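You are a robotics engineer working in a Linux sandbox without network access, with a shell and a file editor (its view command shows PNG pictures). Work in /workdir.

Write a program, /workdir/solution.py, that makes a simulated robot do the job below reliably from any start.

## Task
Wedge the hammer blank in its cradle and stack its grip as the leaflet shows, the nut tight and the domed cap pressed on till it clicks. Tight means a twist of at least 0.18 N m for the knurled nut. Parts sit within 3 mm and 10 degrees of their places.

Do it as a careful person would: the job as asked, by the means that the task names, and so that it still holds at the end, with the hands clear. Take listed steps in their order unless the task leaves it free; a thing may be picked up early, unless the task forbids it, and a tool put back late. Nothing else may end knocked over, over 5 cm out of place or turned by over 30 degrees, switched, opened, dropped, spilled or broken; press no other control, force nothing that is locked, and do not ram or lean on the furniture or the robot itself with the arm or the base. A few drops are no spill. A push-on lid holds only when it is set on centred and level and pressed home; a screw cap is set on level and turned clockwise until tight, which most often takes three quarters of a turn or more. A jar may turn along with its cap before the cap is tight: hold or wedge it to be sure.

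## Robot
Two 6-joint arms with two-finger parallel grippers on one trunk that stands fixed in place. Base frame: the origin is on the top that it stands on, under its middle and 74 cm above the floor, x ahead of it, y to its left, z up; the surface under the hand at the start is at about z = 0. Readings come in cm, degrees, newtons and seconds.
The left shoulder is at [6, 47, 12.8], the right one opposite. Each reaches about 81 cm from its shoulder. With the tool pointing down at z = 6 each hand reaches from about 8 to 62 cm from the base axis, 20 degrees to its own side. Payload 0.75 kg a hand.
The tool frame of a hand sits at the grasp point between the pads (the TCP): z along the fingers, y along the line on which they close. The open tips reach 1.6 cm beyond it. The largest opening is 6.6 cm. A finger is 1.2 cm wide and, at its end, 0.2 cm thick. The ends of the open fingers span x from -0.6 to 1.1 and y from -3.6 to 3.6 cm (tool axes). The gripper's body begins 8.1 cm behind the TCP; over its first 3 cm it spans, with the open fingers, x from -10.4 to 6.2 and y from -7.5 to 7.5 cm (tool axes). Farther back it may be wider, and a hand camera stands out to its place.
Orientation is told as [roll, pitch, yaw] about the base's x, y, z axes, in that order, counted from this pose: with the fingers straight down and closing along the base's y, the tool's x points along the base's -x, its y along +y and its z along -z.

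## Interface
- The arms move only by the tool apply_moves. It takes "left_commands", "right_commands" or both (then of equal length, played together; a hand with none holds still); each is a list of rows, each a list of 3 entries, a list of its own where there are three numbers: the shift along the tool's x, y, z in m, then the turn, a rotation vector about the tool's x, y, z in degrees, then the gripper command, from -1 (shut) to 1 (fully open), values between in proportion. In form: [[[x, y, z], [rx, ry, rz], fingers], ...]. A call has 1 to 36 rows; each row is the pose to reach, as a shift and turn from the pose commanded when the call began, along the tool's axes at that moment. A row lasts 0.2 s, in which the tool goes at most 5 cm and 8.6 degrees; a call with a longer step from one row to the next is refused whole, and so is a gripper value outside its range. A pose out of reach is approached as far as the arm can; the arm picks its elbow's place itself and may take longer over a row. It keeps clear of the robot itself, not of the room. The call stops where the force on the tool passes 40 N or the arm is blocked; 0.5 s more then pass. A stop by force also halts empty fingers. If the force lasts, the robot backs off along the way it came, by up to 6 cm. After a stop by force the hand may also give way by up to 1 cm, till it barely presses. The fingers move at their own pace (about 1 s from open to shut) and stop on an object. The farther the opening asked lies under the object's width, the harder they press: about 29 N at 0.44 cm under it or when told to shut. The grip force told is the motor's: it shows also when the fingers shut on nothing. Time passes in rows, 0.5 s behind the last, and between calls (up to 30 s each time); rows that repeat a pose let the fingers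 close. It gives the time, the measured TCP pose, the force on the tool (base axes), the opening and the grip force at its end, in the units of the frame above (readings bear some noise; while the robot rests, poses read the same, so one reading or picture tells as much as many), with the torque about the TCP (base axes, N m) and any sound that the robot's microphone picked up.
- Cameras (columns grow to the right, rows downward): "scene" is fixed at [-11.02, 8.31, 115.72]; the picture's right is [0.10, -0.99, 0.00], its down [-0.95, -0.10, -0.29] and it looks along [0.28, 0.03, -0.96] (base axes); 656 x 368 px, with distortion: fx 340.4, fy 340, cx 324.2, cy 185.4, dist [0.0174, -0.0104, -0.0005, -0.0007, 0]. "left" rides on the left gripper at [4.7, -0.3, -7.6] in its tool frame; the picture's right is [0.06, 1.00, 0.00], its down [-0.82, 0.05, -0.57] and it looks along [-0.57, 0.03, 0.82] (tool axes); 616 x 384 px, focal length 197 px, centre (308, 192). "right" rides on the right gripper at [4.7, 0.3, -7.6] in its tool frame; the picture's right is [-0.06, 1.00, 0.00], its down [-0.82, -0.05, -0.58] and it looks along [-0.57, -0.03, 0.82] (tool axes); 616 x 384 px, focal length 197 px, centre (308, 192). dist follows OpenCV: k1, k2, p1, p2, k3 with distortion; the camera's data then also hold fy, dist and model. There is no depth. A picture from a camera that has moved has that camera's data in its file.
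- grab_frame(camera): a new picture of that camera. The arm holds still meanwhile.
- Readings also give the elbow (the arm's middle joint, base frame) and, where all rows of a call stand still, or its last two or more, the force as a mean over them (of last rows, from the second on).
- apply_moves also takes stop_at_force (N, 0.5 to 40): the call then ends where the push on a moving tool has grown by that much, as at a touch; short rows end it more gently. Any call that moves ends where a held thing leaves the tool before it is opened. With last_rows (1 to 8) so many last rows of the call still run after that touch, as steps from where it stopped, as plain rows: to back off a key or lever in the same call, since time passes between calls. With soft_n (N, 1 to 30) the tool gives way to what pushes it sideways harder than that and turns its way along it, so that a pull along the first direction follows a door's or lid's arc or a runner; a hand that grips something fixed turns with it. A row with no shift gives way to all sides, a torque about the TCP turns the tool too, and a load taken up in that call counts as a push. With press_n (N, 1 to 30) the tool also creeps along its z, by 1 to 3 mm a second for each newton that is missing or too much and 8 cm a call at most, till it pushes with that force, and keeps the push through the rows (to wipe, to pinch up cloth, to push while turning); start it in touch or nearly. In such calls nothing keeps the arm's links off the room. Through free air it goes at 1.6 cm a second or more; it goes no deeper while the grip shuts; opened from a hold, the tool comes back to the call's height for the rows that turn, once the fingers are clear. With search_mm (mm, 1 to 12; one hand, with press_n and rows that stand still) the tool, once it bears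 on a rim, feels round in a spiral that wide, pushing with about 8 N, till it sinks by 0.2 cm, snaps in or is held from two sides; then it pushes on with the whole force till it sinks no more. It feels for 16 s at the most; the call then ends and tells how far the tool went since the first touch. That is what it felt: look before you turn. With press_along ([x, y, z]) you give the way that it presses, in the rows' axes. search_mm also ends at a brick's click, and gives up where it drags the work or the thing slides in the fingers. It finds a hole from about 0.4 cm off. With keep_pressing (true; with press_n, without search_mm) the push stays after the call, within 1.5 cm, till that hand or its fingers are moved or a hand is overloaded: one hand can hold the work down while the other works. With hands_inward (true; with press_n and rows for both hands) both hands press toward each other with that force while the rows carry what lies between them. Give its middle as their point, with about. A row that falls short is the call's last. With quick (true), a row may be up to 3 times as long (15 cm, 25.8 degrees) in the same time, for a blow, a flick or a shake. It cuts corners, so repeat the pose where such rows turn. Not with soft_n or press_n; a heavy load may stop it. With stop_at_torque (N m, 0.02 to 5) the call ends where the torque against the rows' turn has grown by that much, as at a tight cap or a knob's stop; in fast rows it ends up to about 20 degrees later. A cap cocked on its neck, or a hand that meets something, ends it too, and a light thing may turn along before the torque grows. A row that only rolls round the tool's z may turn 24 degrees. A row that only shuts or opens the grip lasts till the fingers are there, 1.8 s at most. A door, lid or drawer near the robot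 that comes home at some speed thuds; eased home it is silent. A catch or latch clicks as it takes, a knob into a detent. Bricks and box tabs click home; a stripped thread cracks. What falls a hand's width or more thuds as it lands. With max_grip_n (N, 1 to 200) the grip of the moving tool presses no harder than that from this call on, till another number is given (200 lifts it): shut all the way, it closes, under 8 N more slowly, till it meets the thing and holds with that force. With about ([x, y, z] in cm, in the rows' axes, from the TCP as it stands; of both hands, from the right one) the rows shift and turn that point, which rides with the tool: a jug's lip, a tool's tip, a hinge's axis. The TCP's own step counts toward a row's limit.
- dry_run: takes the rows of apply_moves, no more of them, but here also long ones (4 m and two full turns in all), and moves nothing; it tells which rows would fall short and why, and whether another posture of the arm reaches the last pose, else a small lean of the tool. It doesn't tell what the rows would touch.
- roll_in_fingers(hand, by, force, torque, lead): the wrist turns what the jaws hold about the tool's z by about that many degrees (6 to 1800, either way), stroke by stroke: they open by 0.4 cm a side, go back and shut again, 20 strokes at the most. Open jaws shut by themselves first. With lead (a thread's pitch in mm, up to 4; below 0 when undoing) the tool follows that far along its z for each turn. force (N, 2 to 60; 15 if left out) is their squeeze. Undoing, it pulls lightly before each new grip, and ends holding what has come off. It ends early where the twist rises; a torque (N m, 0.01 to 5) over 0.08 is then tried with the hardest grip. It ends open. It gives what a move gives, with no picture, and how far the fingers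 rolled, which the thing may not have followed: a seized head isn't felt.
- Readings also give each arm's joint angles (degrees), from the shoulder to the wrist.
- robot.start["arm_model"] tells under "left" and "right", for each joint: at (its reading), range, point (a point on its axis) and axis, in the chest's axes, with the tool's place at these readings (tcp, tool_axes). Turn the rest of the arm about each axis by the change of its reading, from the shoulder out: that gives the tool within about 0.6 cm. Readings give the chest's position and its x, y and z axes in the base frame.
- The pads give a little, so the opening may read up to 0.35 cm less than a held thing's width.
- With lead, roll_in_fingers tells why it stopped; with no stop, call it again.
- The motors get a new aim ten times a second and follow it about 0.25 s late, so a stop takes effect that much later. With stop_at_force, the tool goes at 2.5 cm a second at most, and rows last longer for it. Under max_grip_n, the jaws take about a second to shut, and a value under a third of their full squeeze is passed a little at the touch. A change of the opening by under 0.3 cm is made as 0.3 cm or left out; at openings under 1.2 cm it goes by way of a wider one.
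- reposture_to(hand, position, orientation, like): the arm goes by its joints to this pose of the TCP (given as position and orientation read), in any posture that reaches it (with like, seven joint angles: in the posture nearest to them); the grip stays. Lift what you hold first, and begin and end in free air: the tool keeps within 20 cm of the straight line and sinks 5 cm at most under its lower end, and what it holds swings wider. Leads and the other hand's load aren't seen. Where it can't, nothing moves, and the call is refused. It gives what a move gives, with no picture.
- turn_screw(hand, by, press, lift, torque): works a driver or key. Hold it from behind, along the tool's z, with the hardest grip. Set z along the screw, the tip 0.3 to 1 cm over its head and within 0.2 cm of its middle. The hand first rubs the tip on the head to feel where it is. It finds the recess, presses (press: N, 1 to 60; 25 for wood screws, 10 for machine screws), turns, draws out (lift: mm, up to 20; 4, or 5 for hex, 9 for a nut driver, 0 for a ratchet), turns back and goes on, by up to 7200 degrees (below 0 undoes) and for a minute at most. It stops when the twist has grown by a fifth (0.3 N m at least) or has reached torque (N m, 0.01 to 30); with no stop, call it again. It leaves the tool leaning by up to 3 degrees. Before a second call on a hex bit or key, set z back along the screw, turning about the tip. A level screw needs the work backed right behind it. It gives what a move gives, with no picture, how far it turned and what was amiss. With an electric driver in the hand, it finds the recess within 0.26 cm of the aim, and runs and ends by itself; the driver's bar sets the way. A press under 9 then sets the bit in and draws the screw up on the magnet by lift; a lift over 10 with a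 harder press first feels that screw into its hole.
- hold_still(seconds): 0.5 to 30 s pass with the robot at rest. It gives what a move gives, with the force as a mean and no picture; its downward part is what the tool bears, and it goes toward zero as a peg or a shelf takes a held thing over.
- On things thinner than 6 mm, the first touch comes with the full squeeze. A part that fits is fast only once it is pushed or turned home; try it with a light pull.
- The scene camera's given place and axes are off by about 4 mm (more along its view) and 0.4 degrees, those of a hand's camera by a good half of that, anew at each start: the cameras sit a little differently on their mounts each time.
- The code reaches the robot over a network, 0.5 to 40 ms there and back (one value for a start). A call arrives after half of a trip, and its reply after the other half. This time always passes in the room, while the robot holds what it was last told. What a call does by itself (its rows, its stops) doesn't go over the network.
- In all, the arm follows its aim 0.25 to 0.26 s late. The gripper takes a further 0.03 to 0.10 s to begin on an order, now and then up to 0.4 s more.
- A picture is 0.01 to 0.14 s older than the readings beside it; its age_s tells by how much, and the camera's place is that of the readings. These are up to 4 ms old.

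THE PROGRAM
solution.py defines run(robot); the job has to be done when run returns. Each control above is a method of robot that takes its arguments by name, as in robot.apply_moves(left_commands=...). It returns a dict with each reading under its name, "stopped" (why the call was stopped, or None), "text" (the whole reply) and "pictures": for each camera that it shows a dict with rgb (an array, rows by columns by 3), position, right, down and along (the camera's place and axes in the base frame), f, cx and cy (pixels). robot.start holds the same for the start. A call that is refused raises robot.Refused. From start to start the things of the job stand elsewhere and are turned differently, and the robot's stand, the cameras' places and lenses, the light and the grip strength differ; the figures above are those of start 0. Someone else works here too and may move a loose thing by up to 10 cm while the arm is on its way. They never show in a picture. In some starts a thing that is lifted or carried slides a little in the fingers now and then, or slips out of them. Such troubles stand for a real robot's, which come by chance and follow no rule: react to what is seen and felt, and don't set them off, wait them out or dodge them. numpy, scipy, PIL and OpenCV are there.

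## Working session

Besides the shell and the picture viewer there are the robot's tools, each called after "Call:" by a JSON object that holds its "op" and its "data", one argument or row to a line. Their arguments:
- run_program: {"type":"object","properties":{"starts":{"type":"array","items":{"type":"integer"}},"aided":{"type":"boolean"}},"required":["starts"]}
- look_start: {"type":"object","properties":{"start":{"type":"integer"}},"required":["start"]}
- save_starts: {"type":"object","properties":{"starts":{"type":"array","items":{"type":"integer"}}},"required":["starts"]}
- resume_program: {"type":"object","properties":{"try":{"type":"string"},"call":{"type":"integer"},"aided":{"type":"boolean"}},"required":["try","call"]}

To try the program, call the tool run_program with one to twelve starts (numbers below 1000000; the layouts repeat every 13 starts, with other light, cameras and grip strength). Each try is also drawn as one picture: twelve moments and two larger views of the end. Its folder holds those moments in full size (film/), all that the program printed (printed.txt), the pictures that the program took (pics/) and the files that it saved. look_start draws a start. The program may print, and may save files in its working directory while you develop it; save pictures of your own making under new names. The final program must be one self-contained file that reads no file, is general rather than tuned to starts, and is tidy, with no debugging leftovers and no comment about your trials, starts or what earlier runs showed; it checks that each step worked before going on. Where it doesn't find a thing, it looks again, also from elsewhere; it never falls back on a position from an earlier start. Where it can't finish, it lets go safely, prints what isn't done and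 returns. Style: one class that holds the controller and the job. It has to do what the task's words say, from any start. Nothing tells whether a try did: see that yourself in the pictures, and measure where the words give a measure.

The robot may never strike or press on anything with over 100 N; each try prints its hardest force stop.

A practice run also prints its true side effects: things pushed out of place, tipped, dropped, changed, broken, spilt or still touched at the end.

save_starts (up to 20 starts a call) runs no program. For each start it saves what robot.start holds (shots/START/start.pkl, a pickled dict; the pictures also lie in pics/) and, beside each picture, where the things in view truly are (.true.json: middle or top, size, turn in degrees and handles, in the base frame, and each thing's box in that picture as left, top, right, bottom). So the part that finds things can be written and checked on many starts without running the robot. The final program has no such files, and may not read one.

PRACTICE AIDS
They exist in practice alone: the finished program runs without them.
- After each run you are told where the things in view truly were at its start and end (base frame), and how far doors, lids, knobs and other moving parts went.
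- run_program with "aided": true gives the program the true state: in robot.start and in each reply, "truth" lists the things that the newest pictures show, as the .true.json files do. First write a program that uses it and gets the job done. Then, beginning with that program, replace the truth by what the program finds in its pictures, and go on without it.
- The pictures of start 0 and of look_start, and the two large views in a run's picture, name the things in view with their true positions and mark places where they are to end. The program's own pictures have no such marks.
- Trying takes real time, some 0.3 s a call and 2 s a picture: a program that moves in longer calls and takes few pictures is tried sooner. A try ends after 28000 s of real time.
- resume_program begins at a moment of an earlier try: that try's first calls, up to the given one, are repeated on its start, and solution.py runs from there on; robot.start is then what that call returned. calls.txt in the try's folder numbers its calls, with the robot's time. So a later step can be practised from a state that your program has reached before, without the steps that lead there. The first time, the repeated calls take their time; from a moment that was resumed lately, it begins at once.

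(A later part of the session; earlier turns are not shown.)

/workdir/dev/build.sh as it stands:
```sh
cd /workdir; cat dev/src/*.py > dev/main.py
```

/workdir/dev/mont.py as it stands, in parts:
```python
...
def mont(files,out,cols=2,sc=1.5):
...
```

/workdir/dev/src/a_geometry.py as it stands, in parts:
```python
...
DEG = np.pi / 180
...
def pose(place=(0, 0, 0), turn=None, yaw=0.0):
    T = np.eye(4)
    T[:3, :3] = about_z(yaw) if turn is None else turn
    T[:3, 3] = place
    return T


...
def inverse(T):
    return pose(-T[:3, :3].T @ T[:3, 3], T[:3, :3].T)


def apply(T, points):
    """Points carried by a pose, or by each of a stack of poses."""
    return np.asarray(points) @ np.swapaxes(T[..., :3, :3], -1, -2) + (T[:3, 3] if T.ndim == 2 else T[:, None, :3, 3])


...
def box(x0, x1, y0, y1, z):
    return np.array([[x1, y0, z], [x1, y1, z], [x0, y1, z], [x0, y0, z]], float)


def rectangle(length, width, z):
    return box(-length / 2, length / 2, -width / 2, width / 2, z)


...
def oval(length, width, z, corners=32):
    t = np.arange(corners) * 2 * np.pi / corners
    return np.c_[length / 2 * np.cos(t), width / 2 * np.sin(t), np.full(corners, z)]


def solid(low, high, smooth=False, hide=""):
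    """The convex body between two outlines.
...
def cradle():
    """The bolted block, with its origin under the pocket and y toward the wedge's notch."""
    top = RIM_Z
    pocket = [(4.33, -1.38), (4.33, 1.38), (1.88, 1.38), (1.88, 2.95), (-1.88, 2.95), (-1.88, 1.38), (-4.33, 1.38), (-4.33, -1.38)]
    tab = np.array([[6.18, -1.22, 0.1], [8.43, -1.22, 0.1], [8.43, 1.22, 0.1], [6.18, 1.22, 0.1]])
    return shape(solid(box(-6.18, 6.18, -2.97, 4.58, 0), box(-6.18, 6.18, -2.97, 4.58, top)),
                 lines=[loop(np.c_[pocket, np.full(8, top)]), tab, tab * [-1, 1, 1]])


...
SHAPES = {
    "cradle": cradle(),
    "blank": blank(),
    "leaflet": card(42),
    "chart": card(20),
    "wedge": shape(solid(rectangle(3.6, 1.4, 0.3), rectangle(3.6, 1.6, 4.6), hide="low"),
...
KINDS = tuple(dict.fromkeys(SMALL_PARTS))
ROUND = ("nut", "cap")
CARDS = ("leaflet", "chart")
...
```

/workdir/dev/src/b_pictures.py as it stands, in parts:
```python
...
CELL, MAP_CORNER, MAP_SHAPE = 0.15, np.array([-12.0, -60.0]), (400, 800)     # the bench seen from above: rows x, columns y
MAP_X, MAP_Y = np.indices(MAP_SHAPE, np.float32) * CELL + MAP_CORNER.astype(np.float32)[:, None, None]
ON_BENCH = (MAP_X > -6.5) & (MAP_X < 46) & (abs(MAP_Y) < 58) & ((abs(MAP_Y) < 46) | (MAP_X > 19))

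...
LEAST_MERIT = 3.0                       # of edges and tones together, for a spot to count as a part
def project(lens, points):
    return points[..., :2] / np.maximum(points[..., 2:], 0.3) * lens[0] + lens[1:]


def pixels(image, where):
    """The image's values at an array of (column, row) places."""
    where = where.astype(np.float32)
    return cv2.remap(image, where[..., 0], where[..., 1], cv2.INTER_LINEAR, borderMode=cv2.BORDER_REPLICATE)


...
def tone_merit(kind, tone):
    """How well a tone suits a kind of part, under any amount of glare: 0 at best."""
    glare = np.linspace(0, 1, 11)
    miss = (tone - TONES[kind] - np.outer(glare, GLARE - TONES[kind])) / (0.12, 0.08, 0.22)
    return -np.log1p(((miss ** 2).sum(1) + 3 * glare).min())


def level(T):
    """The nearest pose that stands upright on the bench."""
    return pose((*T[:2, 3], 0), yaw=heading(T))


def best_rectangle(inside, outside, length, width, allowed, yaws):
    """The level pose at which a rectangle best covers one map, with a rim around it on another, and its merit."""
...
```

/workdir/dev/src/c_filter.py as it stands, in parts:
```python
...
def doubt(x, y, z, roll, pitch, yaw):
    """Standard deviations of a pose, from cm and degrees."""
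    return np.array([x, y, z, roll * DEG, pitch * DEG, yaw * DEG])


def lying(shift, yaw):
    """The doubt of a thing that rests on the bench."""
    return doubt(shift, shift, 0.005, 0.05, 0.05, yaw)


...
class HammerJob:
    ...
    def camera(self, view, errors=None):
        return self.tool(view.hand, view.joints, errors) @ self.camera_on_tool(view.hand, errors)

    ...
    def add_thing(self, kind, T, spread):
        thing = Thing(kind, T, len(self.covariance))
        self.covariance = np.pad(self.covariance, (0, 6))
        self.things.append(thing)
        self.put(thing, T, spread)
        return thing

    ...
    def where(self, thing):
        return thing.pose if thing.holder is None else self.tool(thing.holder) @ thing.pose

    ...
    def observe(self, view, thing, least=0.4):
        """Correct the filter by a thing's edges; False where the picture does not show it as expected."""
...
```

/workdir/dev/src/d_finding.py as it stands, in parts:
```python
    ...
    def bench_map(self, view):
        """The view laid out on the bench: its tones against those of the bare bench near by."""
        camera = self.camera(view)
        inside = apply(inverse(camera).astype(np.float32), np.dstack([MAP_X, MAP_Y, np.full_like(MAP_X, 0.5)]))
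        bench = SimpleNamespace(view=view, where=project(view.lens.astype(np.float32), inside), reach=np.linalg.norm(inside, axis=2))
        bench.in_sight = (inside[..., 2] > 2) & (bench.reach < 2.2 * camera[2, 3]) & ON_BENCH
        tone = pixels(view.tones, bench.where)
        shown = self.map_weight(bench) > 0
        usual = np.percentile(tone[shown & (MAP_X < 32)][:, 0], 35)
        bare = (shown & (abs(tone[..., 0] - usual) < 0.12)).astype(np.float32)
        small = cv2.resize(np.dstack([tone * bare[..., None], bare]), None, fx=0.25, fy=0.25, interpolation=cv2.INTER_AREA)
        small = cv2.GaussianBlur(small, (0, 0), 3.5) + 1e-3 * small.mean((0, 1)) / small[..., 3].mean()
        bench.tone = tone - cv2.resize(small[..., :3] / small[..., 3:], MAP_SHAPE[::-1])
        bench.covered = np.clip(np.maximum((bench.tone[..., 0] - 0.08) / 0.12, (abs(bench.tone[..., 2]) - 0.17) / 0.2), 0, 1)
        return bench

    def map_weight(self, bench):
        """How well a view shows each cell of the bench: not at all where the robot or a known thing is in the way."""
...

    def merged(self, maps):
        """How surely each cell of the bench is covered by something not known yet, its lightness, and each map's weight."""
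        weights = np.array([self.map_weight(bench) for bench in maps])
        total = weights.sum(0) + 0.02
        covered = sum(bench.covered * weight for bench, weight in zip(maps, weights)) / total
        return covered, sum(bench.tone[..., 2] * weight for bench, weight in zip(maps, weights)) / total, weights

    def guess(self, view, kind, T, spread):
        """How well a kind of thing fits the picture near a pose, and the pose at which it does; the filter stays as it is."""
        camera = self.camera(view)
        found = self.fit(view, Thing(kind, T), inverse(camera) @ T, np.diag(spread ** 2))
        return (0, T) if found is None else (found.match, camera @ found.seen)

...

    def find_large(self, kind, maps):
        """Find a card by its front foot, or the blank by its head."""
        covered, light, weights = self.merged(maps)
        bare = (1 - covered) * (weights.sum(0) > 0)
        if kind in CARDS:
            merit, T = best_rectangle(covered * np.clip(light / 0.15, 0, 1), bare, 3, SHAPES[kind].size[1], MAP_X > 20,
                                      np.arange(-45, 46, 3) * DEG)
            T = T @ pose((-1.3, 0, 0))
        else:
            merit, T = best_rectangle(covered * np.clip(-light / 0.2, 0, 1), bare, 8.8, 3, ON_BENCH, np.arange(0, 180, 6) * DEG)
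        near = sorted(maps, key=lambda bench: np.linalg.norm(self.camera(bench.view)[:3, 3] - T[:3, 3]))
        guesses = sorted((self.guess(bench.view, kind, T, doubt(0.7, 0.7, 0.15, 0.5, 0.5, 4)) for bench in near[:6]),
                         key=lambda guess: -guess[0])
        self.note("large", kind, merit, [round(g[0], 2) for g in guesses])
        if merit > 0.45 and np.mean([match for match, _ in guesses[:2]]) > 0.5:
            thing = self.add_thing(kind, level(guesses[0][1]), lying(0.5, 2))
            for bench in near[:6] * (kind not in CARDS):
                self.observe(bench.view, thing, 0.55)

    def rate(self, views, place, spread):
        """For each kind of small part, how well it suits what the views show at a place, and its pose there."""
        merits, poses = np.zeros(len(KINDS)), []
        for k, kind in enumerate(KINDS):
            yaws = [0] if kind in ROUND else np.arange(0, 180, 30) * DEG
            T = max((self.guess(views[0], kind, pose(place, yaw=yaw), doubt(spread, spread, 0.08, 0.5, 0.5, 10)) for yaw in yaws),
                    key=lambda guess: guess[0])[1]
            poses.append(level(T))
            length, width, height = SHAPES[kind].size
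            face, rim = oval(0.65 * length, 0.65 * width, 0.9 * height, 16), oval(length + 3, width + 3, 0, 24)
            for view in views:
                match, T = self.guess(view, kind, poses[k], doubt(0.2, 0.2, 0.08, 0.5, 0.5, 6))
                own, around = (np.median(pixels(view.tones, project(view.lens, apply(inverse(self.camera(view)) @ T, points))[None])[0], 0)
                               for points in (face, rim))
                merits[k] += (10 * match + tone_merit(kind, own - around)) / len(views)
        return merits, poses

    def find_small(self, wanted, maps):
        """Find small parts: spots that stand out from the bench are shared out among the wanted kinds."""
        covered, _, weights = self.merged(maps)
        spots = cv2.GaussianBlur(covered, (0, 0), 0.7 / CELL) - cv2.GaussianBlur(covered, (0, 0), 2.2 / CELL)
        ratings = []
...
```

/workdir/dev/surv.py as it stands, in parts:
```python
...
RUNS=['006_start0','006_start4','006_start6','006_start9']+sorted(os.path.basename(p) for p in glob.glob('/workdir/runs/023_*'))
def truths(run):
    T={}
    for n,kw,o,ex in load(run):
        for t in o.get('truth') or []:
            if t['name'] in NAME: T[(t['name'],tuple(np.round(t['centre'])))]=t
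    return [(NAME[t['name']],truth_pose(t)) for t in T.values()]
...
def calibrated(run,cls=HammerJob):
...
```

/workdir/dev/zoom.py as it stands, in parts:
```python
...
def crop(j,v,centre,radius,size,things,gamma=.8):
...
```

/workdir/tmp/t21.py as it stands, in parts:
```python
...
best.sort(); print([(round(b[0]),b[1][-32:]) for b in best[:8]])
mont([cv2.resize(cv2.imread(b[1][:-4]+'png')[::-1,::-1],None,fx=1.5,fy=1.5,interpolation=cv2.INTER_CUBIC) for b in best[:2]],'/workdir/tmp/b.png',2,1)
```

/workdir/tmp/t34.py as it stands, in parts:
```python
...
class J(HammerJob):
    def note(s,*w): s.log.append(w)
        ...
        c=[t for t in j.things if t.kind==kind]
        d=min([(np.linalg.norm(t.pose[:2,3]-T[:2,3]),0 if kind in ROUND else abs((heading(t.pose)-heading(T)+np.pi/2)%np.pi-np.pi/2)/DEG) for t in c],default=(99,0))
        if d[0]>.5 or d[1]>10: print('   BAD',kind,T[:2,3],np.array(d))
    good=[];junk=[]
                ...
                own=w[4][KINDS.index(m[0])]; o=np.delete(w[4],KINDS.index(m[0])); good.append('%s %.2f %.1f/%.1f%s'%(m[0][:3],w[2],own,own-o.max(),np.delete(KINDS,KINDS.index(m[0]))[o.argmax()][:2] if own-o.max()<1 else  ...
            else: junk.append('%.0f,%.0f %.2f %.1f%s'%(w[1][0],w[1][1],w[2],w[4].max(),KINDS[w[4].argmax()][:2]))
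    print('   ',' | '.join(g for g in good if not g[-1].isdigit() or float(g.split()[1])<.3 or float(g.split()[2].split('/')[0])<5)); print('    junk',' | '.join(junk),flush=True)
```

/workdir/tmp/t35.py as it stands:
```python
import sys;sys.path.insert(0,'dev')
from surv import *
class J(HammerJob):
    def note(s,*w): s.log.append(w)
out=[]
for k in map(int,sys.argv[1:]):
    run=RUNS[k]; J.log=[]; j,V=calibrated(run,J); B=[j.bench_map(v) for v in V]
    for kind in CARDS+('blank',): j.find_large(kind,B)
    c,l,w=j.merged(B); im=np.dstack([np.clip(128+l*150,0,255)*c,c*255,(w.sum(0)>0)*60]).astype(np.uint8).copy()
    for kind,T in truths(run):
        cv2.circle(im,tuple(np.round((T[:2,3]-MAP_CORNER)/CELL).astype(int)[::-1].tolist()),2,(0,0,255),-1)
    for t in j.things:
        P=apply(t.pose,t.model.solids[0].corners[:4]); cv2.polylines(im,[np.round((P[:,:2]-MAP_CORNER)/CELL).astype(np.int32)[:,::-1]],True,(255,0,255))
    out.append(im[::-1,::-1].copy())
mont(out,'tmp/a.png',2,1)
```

View /workdir/tmp/a.png

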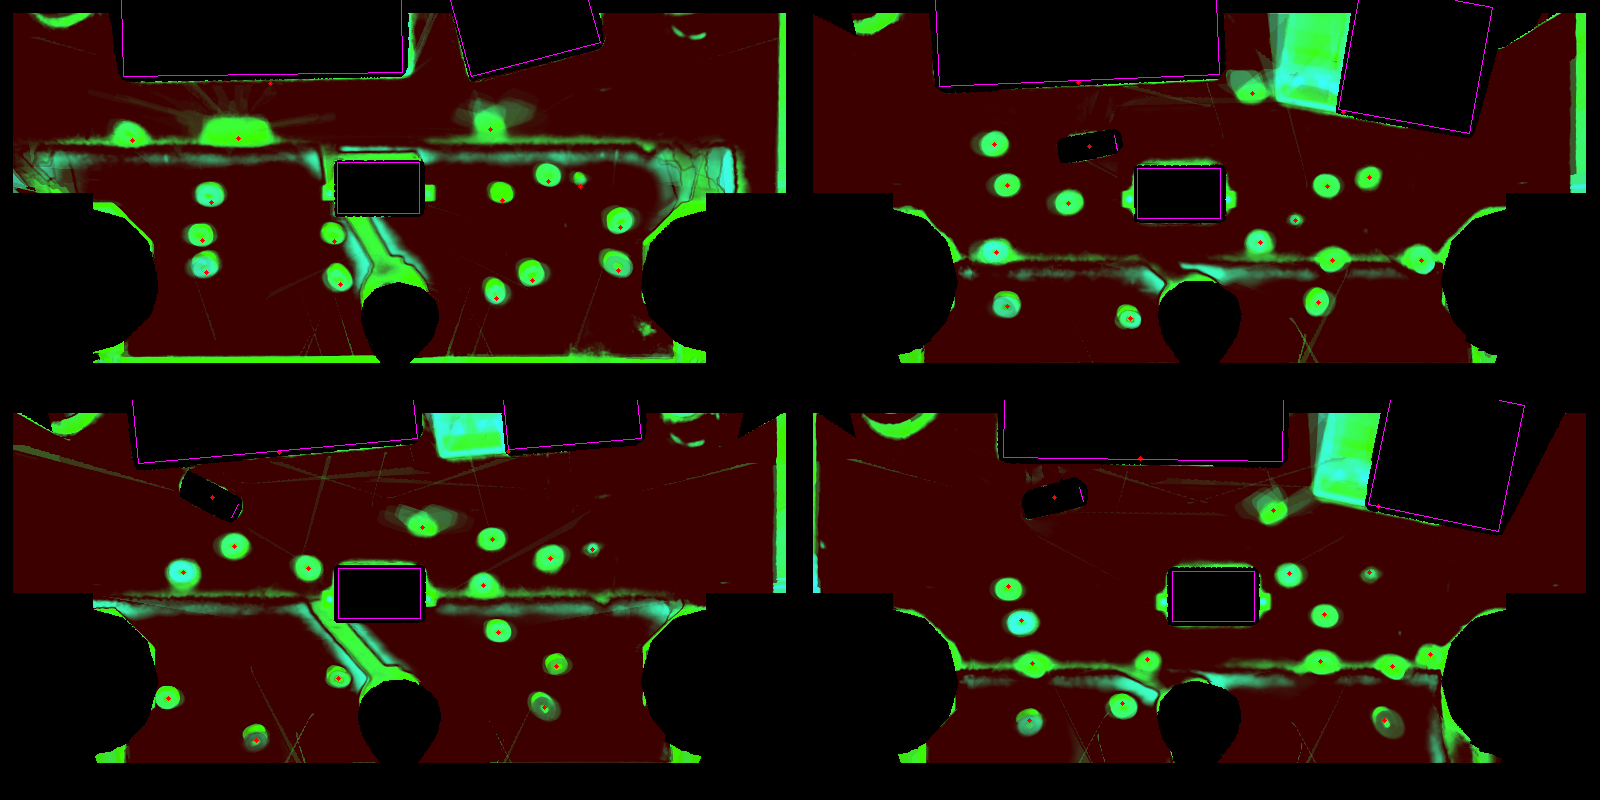

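```bash
cd /workdir && python - <<'E'
p='dev/src/d_finding.py'; s=open(p).read()
a=s.index("    def merged(self, maps):"); b=s.index("    def guess(self")
s=s[:a]+'''    def merged(self, maps):
        """How surely each cell of the bench is tinted, darkened or lit by something not known yet, and each map's weight."""
        weights = np.array([self.map_weight(bench) for bench in maps])
        marks = sum(bench.marks * weight[..., None] for bench, weight in zip(maps, weights))
        return *np.moveaxis(marks, 2, 0) / (weights.sum(0) + 0.02), weights

'''+s[b:]
s=s.replace('''        bench.tone = tone - cv2.resize(small[..., :3] / small[..., 3:], MAP_SHAPE[::-1])
        bench.covered = np.clip(np.maximum((bench.tone[..., 0] - 0.08) / 0.12, (abs(bench.tone[..., 2]) - 0.17) / 0.2), 0, 1)
''','''        bench.tone = tone - cv2.resize(small[..., :3] / small[..., 3:], MAP_SHAPE[::-1])
        tint, light = bench.tone[..., 0], bench.tone[..., 2]
        bench.marks = np.clip(np.dstack([(tint - 0.08) / 0.12, (-light - 0.1) / 0.3, (light - 0.1) / 0.2]), 0, 1)
''')
a=s.index("    def find_large(self")
s=s[:a]+'''    def find_large(self, kind, maps):
        """Find a card by its front foot, or the blank by its head."""
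        tinted, dark, _, weights = self.merged(maps)
        bare = (1 - tinted) * (weights.sum(0) > 0)
        if kind in CARDS:
            merit, T = best_rectangle(tinted, bare, 3, SHAPES[kind].size[1], MAP_X > 20, np.arange(-45, 46, 3) * DEG)
            T = T @ pose((-1.3, 0, 0))
        else:
            merit, T = best_rectangle(tinted * dark, bare, 8.5, 2.8, ON_BENCH, np.arange(0, 180, 6) * DEG)
        views = self.best_views(maps, weights, np.hypot(MAP_X - T[0, 3], MAP_Y - T[1, 3]) < SHAPES[kind].size[1] / 2 + 2, 4)
        for spread in (1.0, 0.6, 0.3):
            guesses = sorted((self.guess(view, kind, T, doubt(spread, spread, 0.15, 0.4, 0.4, 5 * spread)) for view in views),
                             key=lambda guess: -guess[0])
            T = level(guesses[0][1])
        self.note("large", kind, merit, [round(g[0], 2) for g in guesses])
        if merit > 0.5 and np.mean([match for match, _ in guesses[:2]]) > 0.5:
            thing = self.add_thing(kind, T, lying(0.5, 2))
            for view in views if kind == "blank" else ():
                self.observe(view, thing, 0.55)

    @staticmethod
    def best_views(maps, weights, cells, count):
        sight = np.percentile(weights[:, cells], 25, axis=1) + 0.3 * weights[:, cells].mean(1)
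        return [maps[k].view for k in np.argsort(-sight)[:count] if sight[k] >= 0.25 * sight.max()]

    def rate(self, views, place, spread):
        """For each kind of small part, how well its edges and tones suit what the views show at a place, and its pose there."""
        merits, poses = np.zeros(len(KINDS)), []
        for k, kind in enumerate(KINDS):
            yaws = [0, 1] if kind in ROUND else np.arange(0, 180, 30) * DEG
            T = max((self.guess(views[0], kind, pose(place, yaw=yaw), doubt(spread, spread, 0.08, 0.5, 0.5, 10)) for yaw in yaws),
                    key=lambda guess: guess[0])[1]
            poses.append(level(T))
            length, width, height = SHAPES[kind].size
            for view in views:
                match, T = self.guess(view, kind, poses[k], doubt(0.2, 0.2, 0.08, 0.5, 0.5, 6))
                seen = inverse(self.camera(view)) @ T
                outline = project(view.lens, apply(seen, SHAPES[kind].corners))
                outline = outline[cv2.convexHull(outline.astype(np.float32), returnPoints=False)[:, 0]]
                face, rim, around = (pixels(view.tones, where[None])[0] for where in (
                    project(view.lens, apply(seen, oval(0.65 * length, 0.65 * width, 0.9 * height, 16))),
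                    1.35 * outline - 0.35 * outline.mean(0), project(view.lens, apply(seen, oval(length + 3, width + 3, 0, 24)))))
                face, around = np.median(face, 0), np.median(around, 0)
                spill = np.clip((rim[:, 0] - around[0] - 0.08) / 0.12, 0, 1).mean()
                merits[k] += (10 * match + tone_merit(kind, face - around) - 3 * spill) / len(views)
        return merits, poses

    def find_small(self, wanted, maps):
        """Find small parts: round spots that stand out from the bench are shared out among the wanted kinds."""
        tinted, dark, lit, weights = self.merged(maps)
        spots = np.max([spottiness(tinted), spottiness(np.maximum(tinted, dark)), spottiness(np.maximum(tinted, lit))], axis=0)
        ratings = []
        for _ in range(len(wanted) + 10):
            cell = np.unravel_index(spots.argmax(), MAP_SHAPE)
            if spots[cell] < 0.04:
                break
            place = np.array([MAP_X[cell], MAP_Y[cell], 0])
            around = np.hypot(MAP_X - place[0], MAP_Y - place[1]) < 2.3
            views = self.best_views(maps, weights, around, 3)
            ratings.append((*self.rate(views, place, 0.35), views))
            self.note("spot", place, spots[cell], len(views), ratings[-1][0])
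            spots[around] = 0
        table = np.array([[merits[KINDS.index(kind)] for merits, _, _ in ratings] + [LEAST_MERIT] * len(wanted) for kind in wanted])
        for row, column in zip(*linear_sum_assignment(table, maximize=True)):
            if column < len(ratings):
                _, poses, views = ratings[column]
                thing = self.add_thing(wanted[row], poses[KINDS.index(wanted[row])], lying(0.3, 10))
                for view in views:
                    self.observe(view, thing, 0.55)
'''
open(p,'w').write(s)
p='dev/src/b_pictures.py'; s=open(p).read()
s=s.replace('''def level(T):''','''def spottiness(marks):
    """How much a map bulges in its flattest direction, at the size of a small part; edges and lines give nothing."""
    scale = 1.0 / CELL
    smooth = cv2.GaussianBlur(marks.astype(np.float32), (0, 0), scale)
    xx, yy, xy = (cv2.Sobel(smooth, -1, a, b) / 4 * scale ** 2 for a, b in ((2, 0), (0, 2), (1, 1)))
    return -(xx + yy) / 2 - np.hypot((xx - yy) / 2, xy)


def level(T):''')
s=s.replace("""    return -np.log1p(((miss ** 2).sum(1) + 3 * glare).min())""","""    return -1.3 * np.log1p(((miss ** 2).sum(1) + glare * (1 if kind in ("guard", "nut", "bone", "pommel") else 8 * glare)).min())""")
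s=s.replace("ON_BENCH = (MAP_X > -6.5) & (MAP_X < 46) & (abs(MAP_Y) < 58) & ((abs(MAP_Y) < 46) | (MAP_X > 19))","ON_BENCH = (MAP_X > -6.5) & (MAP_X < 43) & (abs(MAP_Y) < np.where(MAP_X > 19, 55, np.where(MAP_X > -2, 44, 40)))")
open(p,'w').write(s)
p='dev/src/a_geometry.py'; s=open(p).read()
s=s.replace('''    tab = np.array([[6.18, -1.22, 0.1], [8.43, -1.22, 0.1], [8.43, 1.22, 0.1], [6.18, 1.22, 0.1]])
''','''    tab = np.array([[6.18, -1.22, 0.1], [8.43, -1.22, 0.1], [8.43, 1.22, 0.1], [6.18, 1.22, 0.1]])
    strap = solid(rectangle(16.86, 2.44, 0), rectangle(16.86, 2.44, 0.1), hide="low high side")
''').replace("box(-6.18, 6.18, -2.97, 4.58, top)),\n","box(-6.18, 6.18, -2.97, 4.58, top)), strap,\n")
open(p,'w').write(s)
p='tmp/t34.py'; s=open(p).read()
s=s.replace("    err=[]\n","    off=np.median([min((t.pose[:2,3]-T[:2,3] for t in j.things),key=np.linalg.norm) for kind,T in TT],0)\n").replace("t.pose[:2,3]-T[:2,3]),0 if","t.pose[:2,3]-T[:2,3]-off),0 if").replace("d[0]>.5 or","d[0]>.8 or").replace("<.3 or","<.1 or")
s=s.replace("else: junk.append","elif w[4].max()>2: junk.append")
open(p,'w').write(s)
E
sh dev/build.sh; export OMP_NUM_THREADS=1 OPENBLAS_NUM_THREADS=1; (python tmp/t34.py 0 1 2 3 4 5 > tmp/o1 2>&1 & python tmp/t34.py 6 7 8 9 10 11 12 > tmp/o2 2>&1; wait); cat tmp/o1 tmp/o2
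```

```text
006_start0 1.9 8.1 [('le', 0.71, [0.85, 0.75, 0.6]), ('ch', 0.75, [0.94, 0.73, 0.49]), ('bl', 0.74, [0.79, 0.78, 0.7])]
    hor 0.26 6.0/0.6fi | gua 0.20 6.2/-1.0po | gua 0.16 6.2/-1.0po
    junk 16,-43 0.13 2.1ca | 41,-40 0.10 2.2ca | 10,-37 0.09 2.2ca
006_start4 1.9 8.0 [('le', 0.74, [0.81, 0.79, 0.68]), ('ch', 0.73, [0.76, 0.5, 0.5]), ('bl', 0.79, [0.73, 0.71, 0.59])]
   BAD wedge [ 28.5 -13.6] [99  0]
    pom 0.23 6.2/0.9gu | cap 0.20 3.4/1.8 | bon 0.19 6.3/-0.2po
    junk 24,13 0.22 2.8ca | 17,43 0.21 2.7ho | -2,-37 0.19 2.0ca | 9,-32 0.17 6.4gu | 27,30 0.17 2.7ca
006_start6 1.6 8.1 [('le', 0.75, [0.77, 0.7, 0.62]), ('ch', 0.75, [0.93, 0.91, 0.58]), ('bl', 0.75, [0.74, 0.72, 0.69])]
   BAD leather [16.1 17.6] [16.09 38.83]
    fib 0.18 1.1/0.9bo
    junk 17,28 0.11 2.8po
006_start9 1.6 7.6 [('le', 0.61, [0.25, 0.22, 0.18]), ('ch', 0.66, [0.42, 0.36, 0.25]), ('bl', 0.68, [0.51, 0.45, 0.41])]
   BAD blank [32.4 31.1] [99  0]
   BAD leaflet [41.95 19.87] [99  0]
   BAD chart [ 41.26 -15.01] [99  0]
    bon 0.22 5.6/-0.2po | cap 0.19 3.6/2.3
    junk 24,16 0.23 2.2ca | 24,-29 0.19 3.2ca | 20,47 0.19 6.0fi | 33,34 0.17 2.1ho
023_start14 1.3 8.1 [('le', 0.73, [0.92, 0.79, 0.74]), ('ch', 0.76, [0.75, 0.63, 0.51]), ('bl', 0.77, [0.85, 0.83, 0.79])]
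   BAD chart [ 33.77 -30.71] [1.42 9.62]
    gua 0.17 7.1/-0.4po | gua 0.10 2.0/-0.6nu
    junk 23,27 0.13 3.7po | 25,-38 0.10 8.3le | 2,-37 0.10 3.2ca | 33,-21 0.10 2.8po | 10,-36 0.09 2.7ca
023_start15 1.4 7.4 [('le', 0.73, [0.77, 0.77, 0.61]), ('ch', 0.74, [0.28, 0.21, 0.2]), ('bl', 0.74, [0.69, 0.68, 0.65])]
   BAD chart [ 31.1  -21.62] [99  0]
    hor 0.22 4.8/0.2bo
    junk 7,35 0.19 2.0ca
023_start16 1.3 7.5 [('le', 0.74, [0.98, 0.92, 0.74]), ('ch', 0.74, [0.74, 0.72, 0.64]), ('bl', 0.83, [0.74, 0.67, 0.65])]
   BAD leather [12.3 17. ] [ 7.27 11.62]
    wed 0.10 -1.0/-1.7gu | pom 0.08 7.9/4.3
    junk 8,-36 0.14 2.6le | 41,-50 0.10 2.2ca | 42,-46 0.09 2.2ca
023_start18 1.3 7.7 [('le', 0.7, [0.93, 0.57, 0.54]), ('ch', 0.75, [0.95, 0.72, 0.71]), ('bl', 0.75, [0.8, 0.78, 0.77])]
   BAD leather [ 10.1 -32.8] [22.73 35.1 ]
    wed 0.13 2.9/1.2 | bon 0.12 4.4/0.6po | lea 0.11 3.5/1.5 | pom 0.10 3.0/-2.3gu
    junk 42,30 0.24 2.0po
023_start20 1.2 7.8 [('le', 0.71, [0.99, 0.68, 0.56]), ('ch', 0.73, [0.73, 0.62]), ('bl', 0.73, [0.83, 0.76, 0.76])]
   BAD chart [ 37.99 -31.26] [2.32 7.51]
    pom 0.11 5.4/1.0bo | wed 0.09 0.9/-0.7le
    junk 42,32 0.24 2.7bo | 42,-39 0.13 3.2bo | -5,-5 0.10 2.3ca | 2,-36 0.10 3.2ho | 42,-46 0.09 2.6ca
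023_start21 1.2 7.5 [('le', 0.75, [1.0, 0.83, 0.7]), ('ch', 0.75, [0.91, 0.66, 0.61]), ('bl', 0.74, [0.67, 0.66, 0.6])]
    lea 0.13 1.6/-0.2ca | wed 0.13 4.6/3.9
    junk 10,30 0.13 8.3po | -2,35 0.11 5.8le
023_start23 1.2 7.9 [('le', 0.75, [0.92, 0.78, 0.7]), ('ch', 0.75, [0.87, 0.78, 0.68]), ('bl', 0.77, [0.77, 0.74, 0.61])]
   BAD leather [15.6 30.6] [48.22 48.34]
   BAD leather [19.  11.2] [31.87 26.34]
    
    junk 23,-13 0.11 5.2we | 42,-47 0.11 2.0ca | 42,-50 0.09 2.3ca | -2,12 0.09 2.9bo | 22,-39 0.09 8.7le | 3,-17 0.08 8.7le | 17,22 0.08 4.6gu
023_start24 1.2 7.9 [('le', 0.67, [0.98, 0.82, 0.64]), ('ch', 0.7, [0.91, 0.8, 0.79]), ('bl', 0.68, [0.83, 0.79, 0.78])]
    bon 0.19 6.8/0.7gu | gua 0.14 6.2/0.1po | lea 0.11 2.7/1.4
    junk 17,15 0.16 2.7ca | 18,-31 0.11 2.5ca
023_start25 1.1 7.0 [('le', 0.74, [0.92, 0.79, 0.6]), ('ch', 0.73, [0.96, 0.77, 0.74]), ('bl', 0.71, [0.28, 0.26, 0.22])]
   BAD blank [33.3 21.7] [99  0]
    hor 0.30 4.8/0.9ca | bon 0.20 5.6/-0.2gu | gua 0.15 5.8/0.0po
    junk 
```

```bash
cd /workdir && python - <<'E'
p='dev/src/d_finding.py'; s=open(p).read()
a=s.index("    def find_large(self"); b=s.index("    @staticmethod\n    def best_views")
s=s[:a]+'''    def find_card(self, kind, maps):
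        """Find a card by its front foot."""
        tinted, _, _, weights = self.merged(maps)
        merit, T = best_rectangle(tinted, (1 - tinted) * (weights.sum(0) > 0), 3, SHAPES[kind].size[1], MAP_X > 20,
                                  np.arange(-45, 46, 1.5) * DEG)
        self.note("large", kind, merit, [])
        if merit > 0.6:
            self.add_thing(kind, T @ pose((-1.5, 0, 0)), lying(0.5, 2))

    def find_blank(self, maps):
        """Find the standing blank by its head."""
        tinted, dark, _, weights = self.merged(maps)
        covered = tinted * (0.5 + 0.5 * dark)
        _, start = best_rectangle(covered, (1 - covered) * (weights.sum(0) > 0), 8.5, 2.8, ON_BENCH, np.arange(0, 180, 5) * DEG)
        views = self.best_views(maps, weights, np.hypot(MAP_X - start[0, 3], MAP_Y - start[1, 3]) < 4, 4)
        best = (0, start)
        for yaw, view in product((0, -8, 8), views):
            T = level(self.guess(view, "blank", start @ pose(yaw=yaw * DEG), doubt(0.7, 0.7, 0.1, 0.3, 0.3, 4))[1])
            matches = sorted(self.guess(other, "blank", T, doubt(0.2, 0.2, 0.1, 0.3, 0.3, 2))[0] for other in views)
            best = max(best, (np.mean(matches[-2:]), T), key=lambda guess: guess[0])
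        self.note("large", "blank", best[0], [np.linalg.norm(start[:3, 3] - best[1][:3, 3]).round(2)])
        if best[0] > 0.5:
            blank = self.add_thing("blank", best[1], lying(0.3, 2))
            for view in views:
                self.observe(view, blank, 0.55)

'''+s[b:]
a=s.index("        spots = np.max([spot"); b=s.index("        table = np.array")
s=s[:a]+'''        covers = (tinted, np.maximum(tinted, dark), np.maximum(tinted, lit))
        spots = np.max([spottiness(cover, size) for cover in covers for size in (0.8, 1.4)], axis=0) * (MAP_X < 40)
        ratings = []
        for _ in range(len(wanted) + 8):
            cell = np.unravel_index(spots.argmax(), MAP_SHAPE)
            if spots[cell] < 0.06:
                break
            place = np.array([MAP_X[cell], MAP_Y[cell], 0])
            around = np.hypot(MAP_X - place[0], MAP_Y - place[1]) < 2.9
            views = self.best_views(maps, weights, around, 3)
            ratings.append((*self.rate(views, place, 0.35), views))
            self.note("spot", place, spots[cell], len(views), ratings[-1][0])
            spots[around] = 0
'''+s[b:]
open(p,'w').write(s)
p='dev/src/b_pictures.py'; s=open(p).read()
s=s.replace("def spottiness(marks):","def spottiness(marks, size):").replace("at the size of a small part","at some size").replace("scale = 1.0 / CELL","scale = size / CELL").replace("(MAP_X < 43)","(MAP_X < 47)")
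s=s.replace("return -(xx + yy) / 2 - np.hypot((xx - yy) / 2, xy)","return -(xx + yy) / 2 - np.hypot((xx - yy) / 2, xy) - 0.5 * scale * np.hypot(*np.gradient(smooth))")
open(p,'w').write(s)
for p in('tmp/t34.py','tmp/t35.py'):
    s=open(p).read(); s=s.replace("    for kind in CARDS+('blank',): j.find_large(kind,B)\n","    for kind in CARDS: j.find_card(kind,B)\n    j.find_blank(B)\n"); open(p,'w').write(s)
E
sh dev/build.sh; export OMP_NUM_THREADS=1 OPENBLAS_NUM_THREADS=1; (python tmp/t34.py 0 1 2 3 4 5 > tmp/o1 2>&1 & python tmp/t34.py 6 7 8 9 10 11 12 > tmp/o2 2>&1; wait); cat tmp/o1 tmp/o2
```

```text
006_start0 3.3 10.4 [('le', 0.73, []), ('ch', 0.75, []), ('bl', np.float64(0.78), [0.5])]
    gua 0.27 6.2/-1.1po | hor 0.26 6.0/0.7fi
    junk 16,-43 0.13 2.1ca | 10,37 0.09 2.3ho | 10,-37 0.09 2.4ca
006_start4 3.8 11.0 [('le', 0.74, []), ('ch', 0.75, []), ('bl', np.float64(0.72), [0.71])]
    bon 0.25 6.3/-0.2po | cap 0.23 3.6/2.0
    junk -2,-37 0.19 2.1ca | 17,43 0.19 2.8ho | 27,19 0.19 3.2ca | 27,30 0.18 2.9ca
006_start6 3.1 8.7 [('le', 0.75, []), ('ch', 0.75, []), ('bl', np.float64(0.73), [0.47])]
    
    junk 16,-9 0.09 2.6ho
006_start9 2.9 9.5 [('le', 0.74, []), ('ch', 0.74, []), ('bl', np.float64(0.48), [0.77])]
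   BAD blank [32.4 31.1] [99  0]
    bon 0.28 6.1/-0.3po | cap 0.20 3.6/2.2
    junk 20,47 0.18 5.8fi | 16,15 0.15 2.0ho | 23,-29 0.15 2.8ca
023_start14 2.4 9.0 [('le', 0.74, []), ('ch', 0.76, []), ('bl', np.float64(0.84), [0.39])]
    gua 0.25 7.1/-0.4po
    junk 5,6 0.09 2.6gu | 16,-9 0.08 2.6ho
023_start15 2.4 8.9 [('le', 0.73, []), ('ch', 0.74, []), ('bl', np.float64(0.32), [1.49])]
   BAD blank [25.9 16.5] [99  0]
   BAD leather [26.2 30.7] [14.17 12.53]
   BAD chart [ 31.1  -21.62] [44.55 10.  ]
    hor 0.24 4.9/0.2bo
    junk 16,10 0.09 2.3ca
023_start16 2.4 9.0 [('le', 0.75, []), ('ch', 0.75, []), ('bl', np.float64(0.7), [0.41])]
    
    junk 16,-9 0.06 2.5we
023_start18 3.0 10.9 [('le', 0.73, []), ('ch', 0.76, []), ('bl', np.float64(0.79), [0.81])]
    
    junk 
023_start20 3.1 9.5 [('le', 0.74, []), ('ch', 0.75, []), ('bl', np.float64(0.8), [0.37])]
    
    junk 2,-37 0.09 2.9ho | -6,-4 0.09 2.1bo | 20,5 0.08 2.8ho
023_start21 2.6 9.2 [('le', 0.75, []), ('ch', 0.75, []), ('bl', np.float64(0.67), [0.61])]
    
    junk 37,-44 0.09 2.6ca
023_start23 2.5 8.2 [('le', 0.75, []), ('ch', 0.75, []), ('bl', np.float64(0.75), [0.29])]
    
    junk 16,-9 0.07 2.7ho
023_start24 2.5 9.7 [('le', 0.73, []), ('ch', 0.75, []), ('bl', np.float64(0.81), [0.43])]
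    bon 0.21 6.8/0.7gu | gua 0.17 6.4/0.5po
    junk 16,-38 0.16 3.0ca | 16,43 0.15 2.2we | 18,-31 0.10 2.2ca | 16,15 0.09 2.7ca
023_start25 2.6 8.7 [('le', 0.74, []), ('ch', 0.73, []), ('bl', np.float64(0.72), [1.12])]
    hor 0.27 4.8/0.9ca | bon 0.23 5.7/-0.1gu | gua 0.14 5.8/0.0po
    junk 
```

```bash
cd /workdir && sh dev/build.sh; python tmp/t35.py 3 5; cat > tmp/t36.py <<'E'
import sys;sys.path.insert(0,'dev')
from surv import *
from zoom import crop
j,V=calibrated(RUNS[3]); T=[T for k,T in truths(RUNS[3]) if k=='blank'][0]; b=j.add_thing('blank',T,lying(.5,2)); out=[]
for v in V:
    m=j.guess(v,'blank',T,doubt(.6,.6,.1,.3,.3,3))
    if m[0]>0:
        b.pose=m[1]; im=crop(j,v,apply(T,(0,0,6)),13,400,[b]); cv2.putText(im,'%.2f'%m[0],(3,16),0,.6,(0,255,0),2); out.append(im)
a=cv2.imread('tmp/a.png'); mont(out[:8],'tmp/b.png',4,1); cv2.imwrite('tmp/a.png',np.vstack([a,cv2.imread('tmp/b.png')]))
E
python tmp/t36.py
```

```text
Traceback (most recent call last):
  File "/workdir/tmp/t35.py", line 10, in <module>
    c,l,w=j.merged(B); im=np.dstack([np.clip(128+l*150,0,255)*c,c*255,(w.sum(0)>0)*60]).astype(np.uint8).copy()
    ^^^^^
ValueError: too many values to unpack (expected 3)
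```

View /workdir/tmp/a.png

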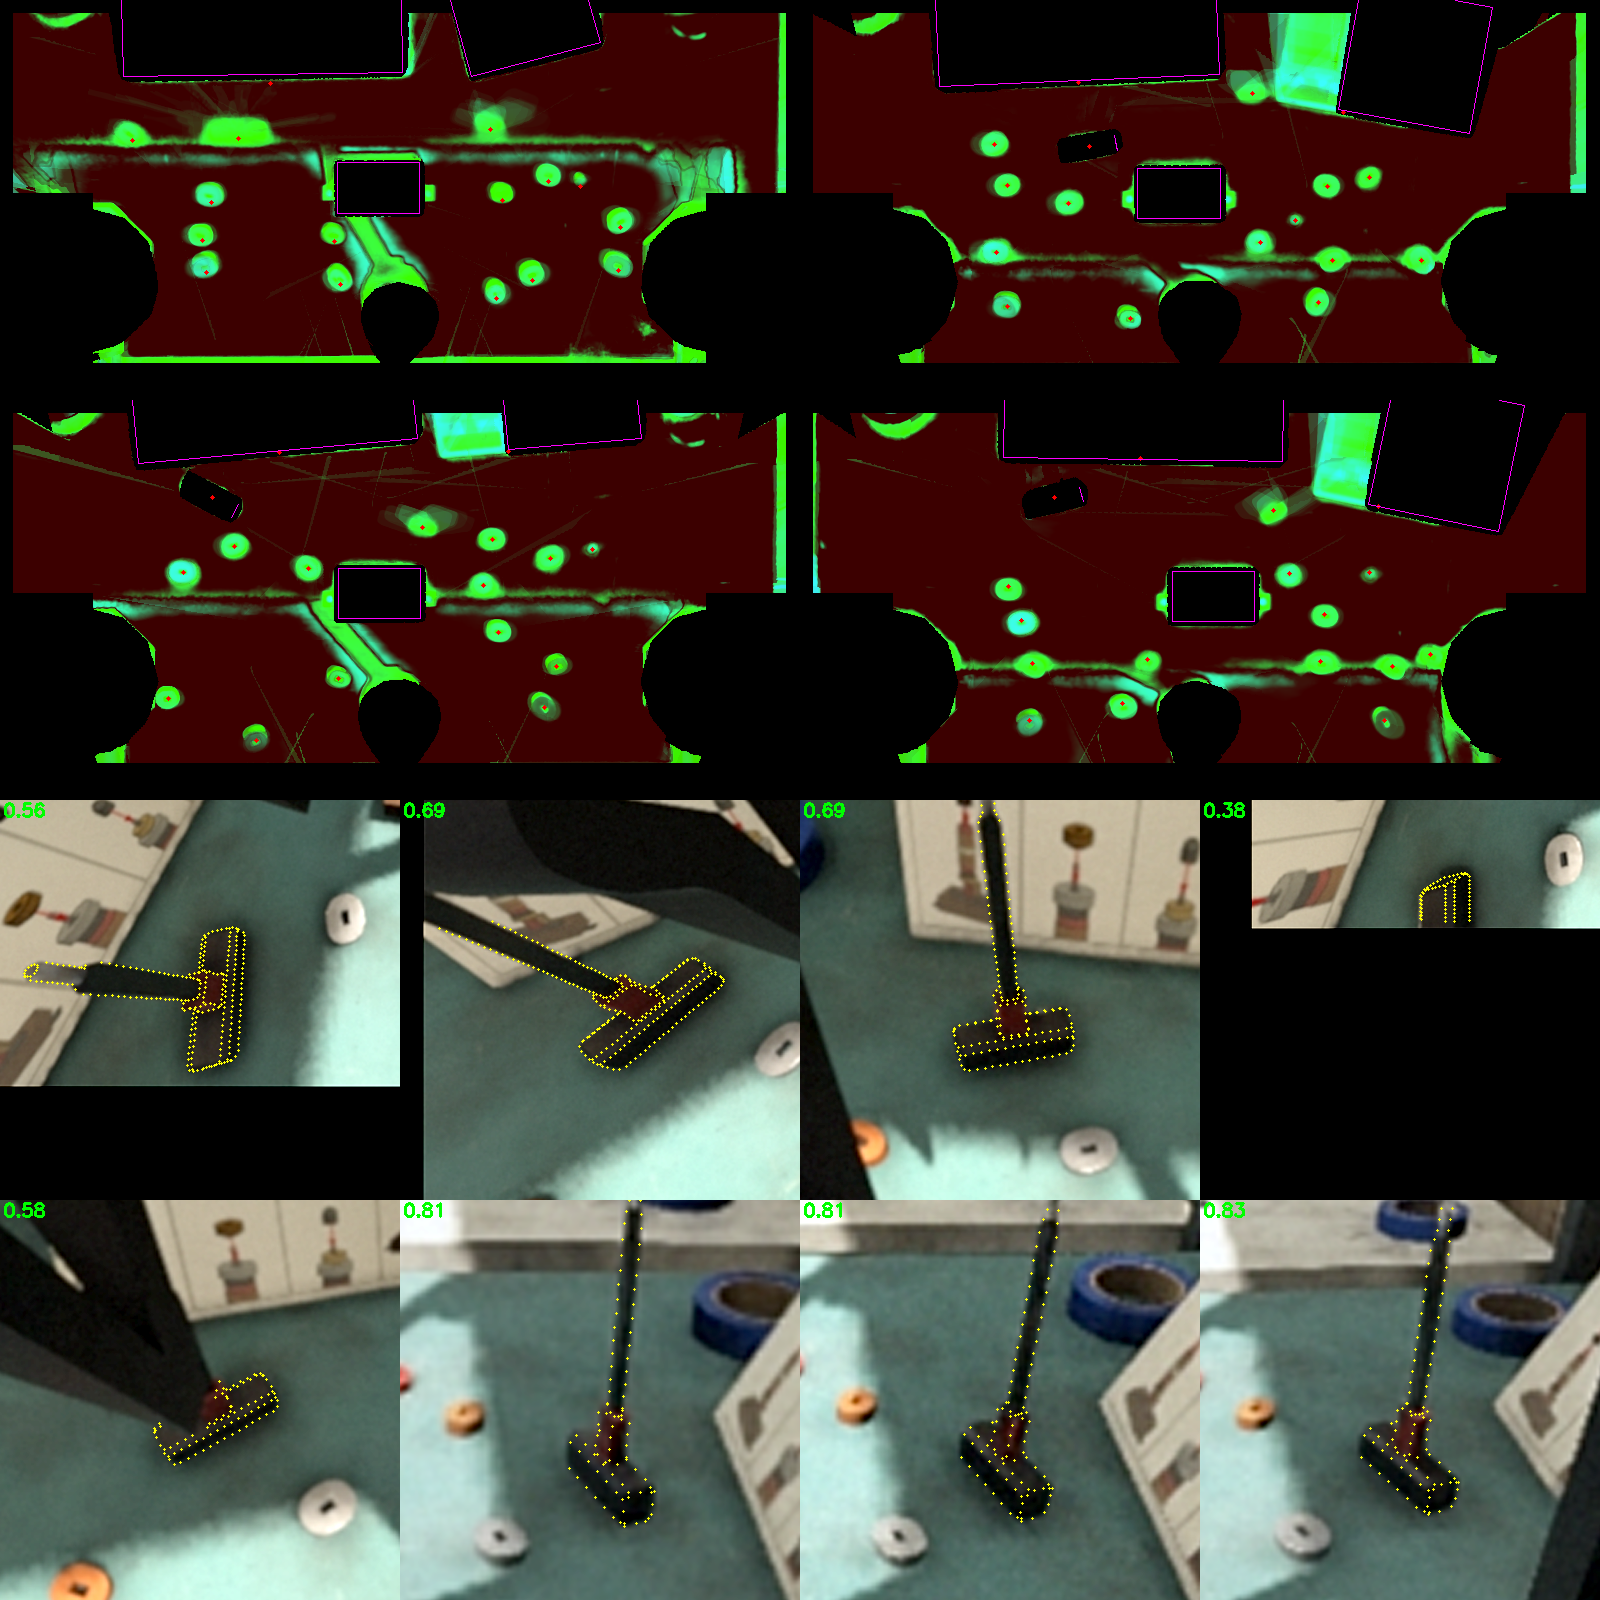

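```bash
cd /workdir && python - <<'E'
p='dev/src/d_finding.py'; s=open(p).read()
s=s.replace("MAP_Y - start[1, 3]) < 4, 4)","MAP_Y - start[1, 3]) < 4, 5)").replace("doubt(0.7, 0.7, 0.1, 0.3, 0.3, 4)","doubt(0.8, 0.8, 0.2, 0.6, 0.6, 4)").replace("doubt(0.2, 0.2, 0.1, 0.3, 0.3, 2)","doubt(0.4, 0.4, 0.2, 0.6, 0.6, 3)").replace("product((0, -8, 8), views)","product((0, -8, 8), views[:3])")
open(p,'w').write(s)
p='tmp/t35.py'; s=open(p).read(); s=s.replace("c,l,w=j.merged(B); im=np.dstack([np.clip(128+l*150,0,255)*c,","c,d,l,w=j.merged(B); print([(t.kind,t.pose[:2,3]) for t in j.things],j.log); im=np.dstack([d*255,"); open(p,'w').write(s)
E
sh dev/build.sh; python tmp/t35.py 3 5
```

```text
[('cradle', array([18.54,  7.63])), ('leaflet', array([42.38, 19.31])), ('chart', array([ 41.48, -15.6 ])), ('blank', array([33.22, 30.63]))] [('large', 'leaflet', 0.7381863594055176, []), ('large', 'chart', 0.7416098117828369, []), ('large', 'blank', np.float64(0.6128387614015296), [np.float64(0.76)])]
[('cradle', array([18.06,  3.08])), ('leaflet', array([35.48, 18.  ])), ('chart', array([24.98, 22.58]))] [('large', 'leaflet', 0.7312270402908325, []), ('large', 'chart', 0.7429450154304504, []), ('large', 'blank', np.float64(0.33189279719150855), [np.float64(2.11)])]
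```

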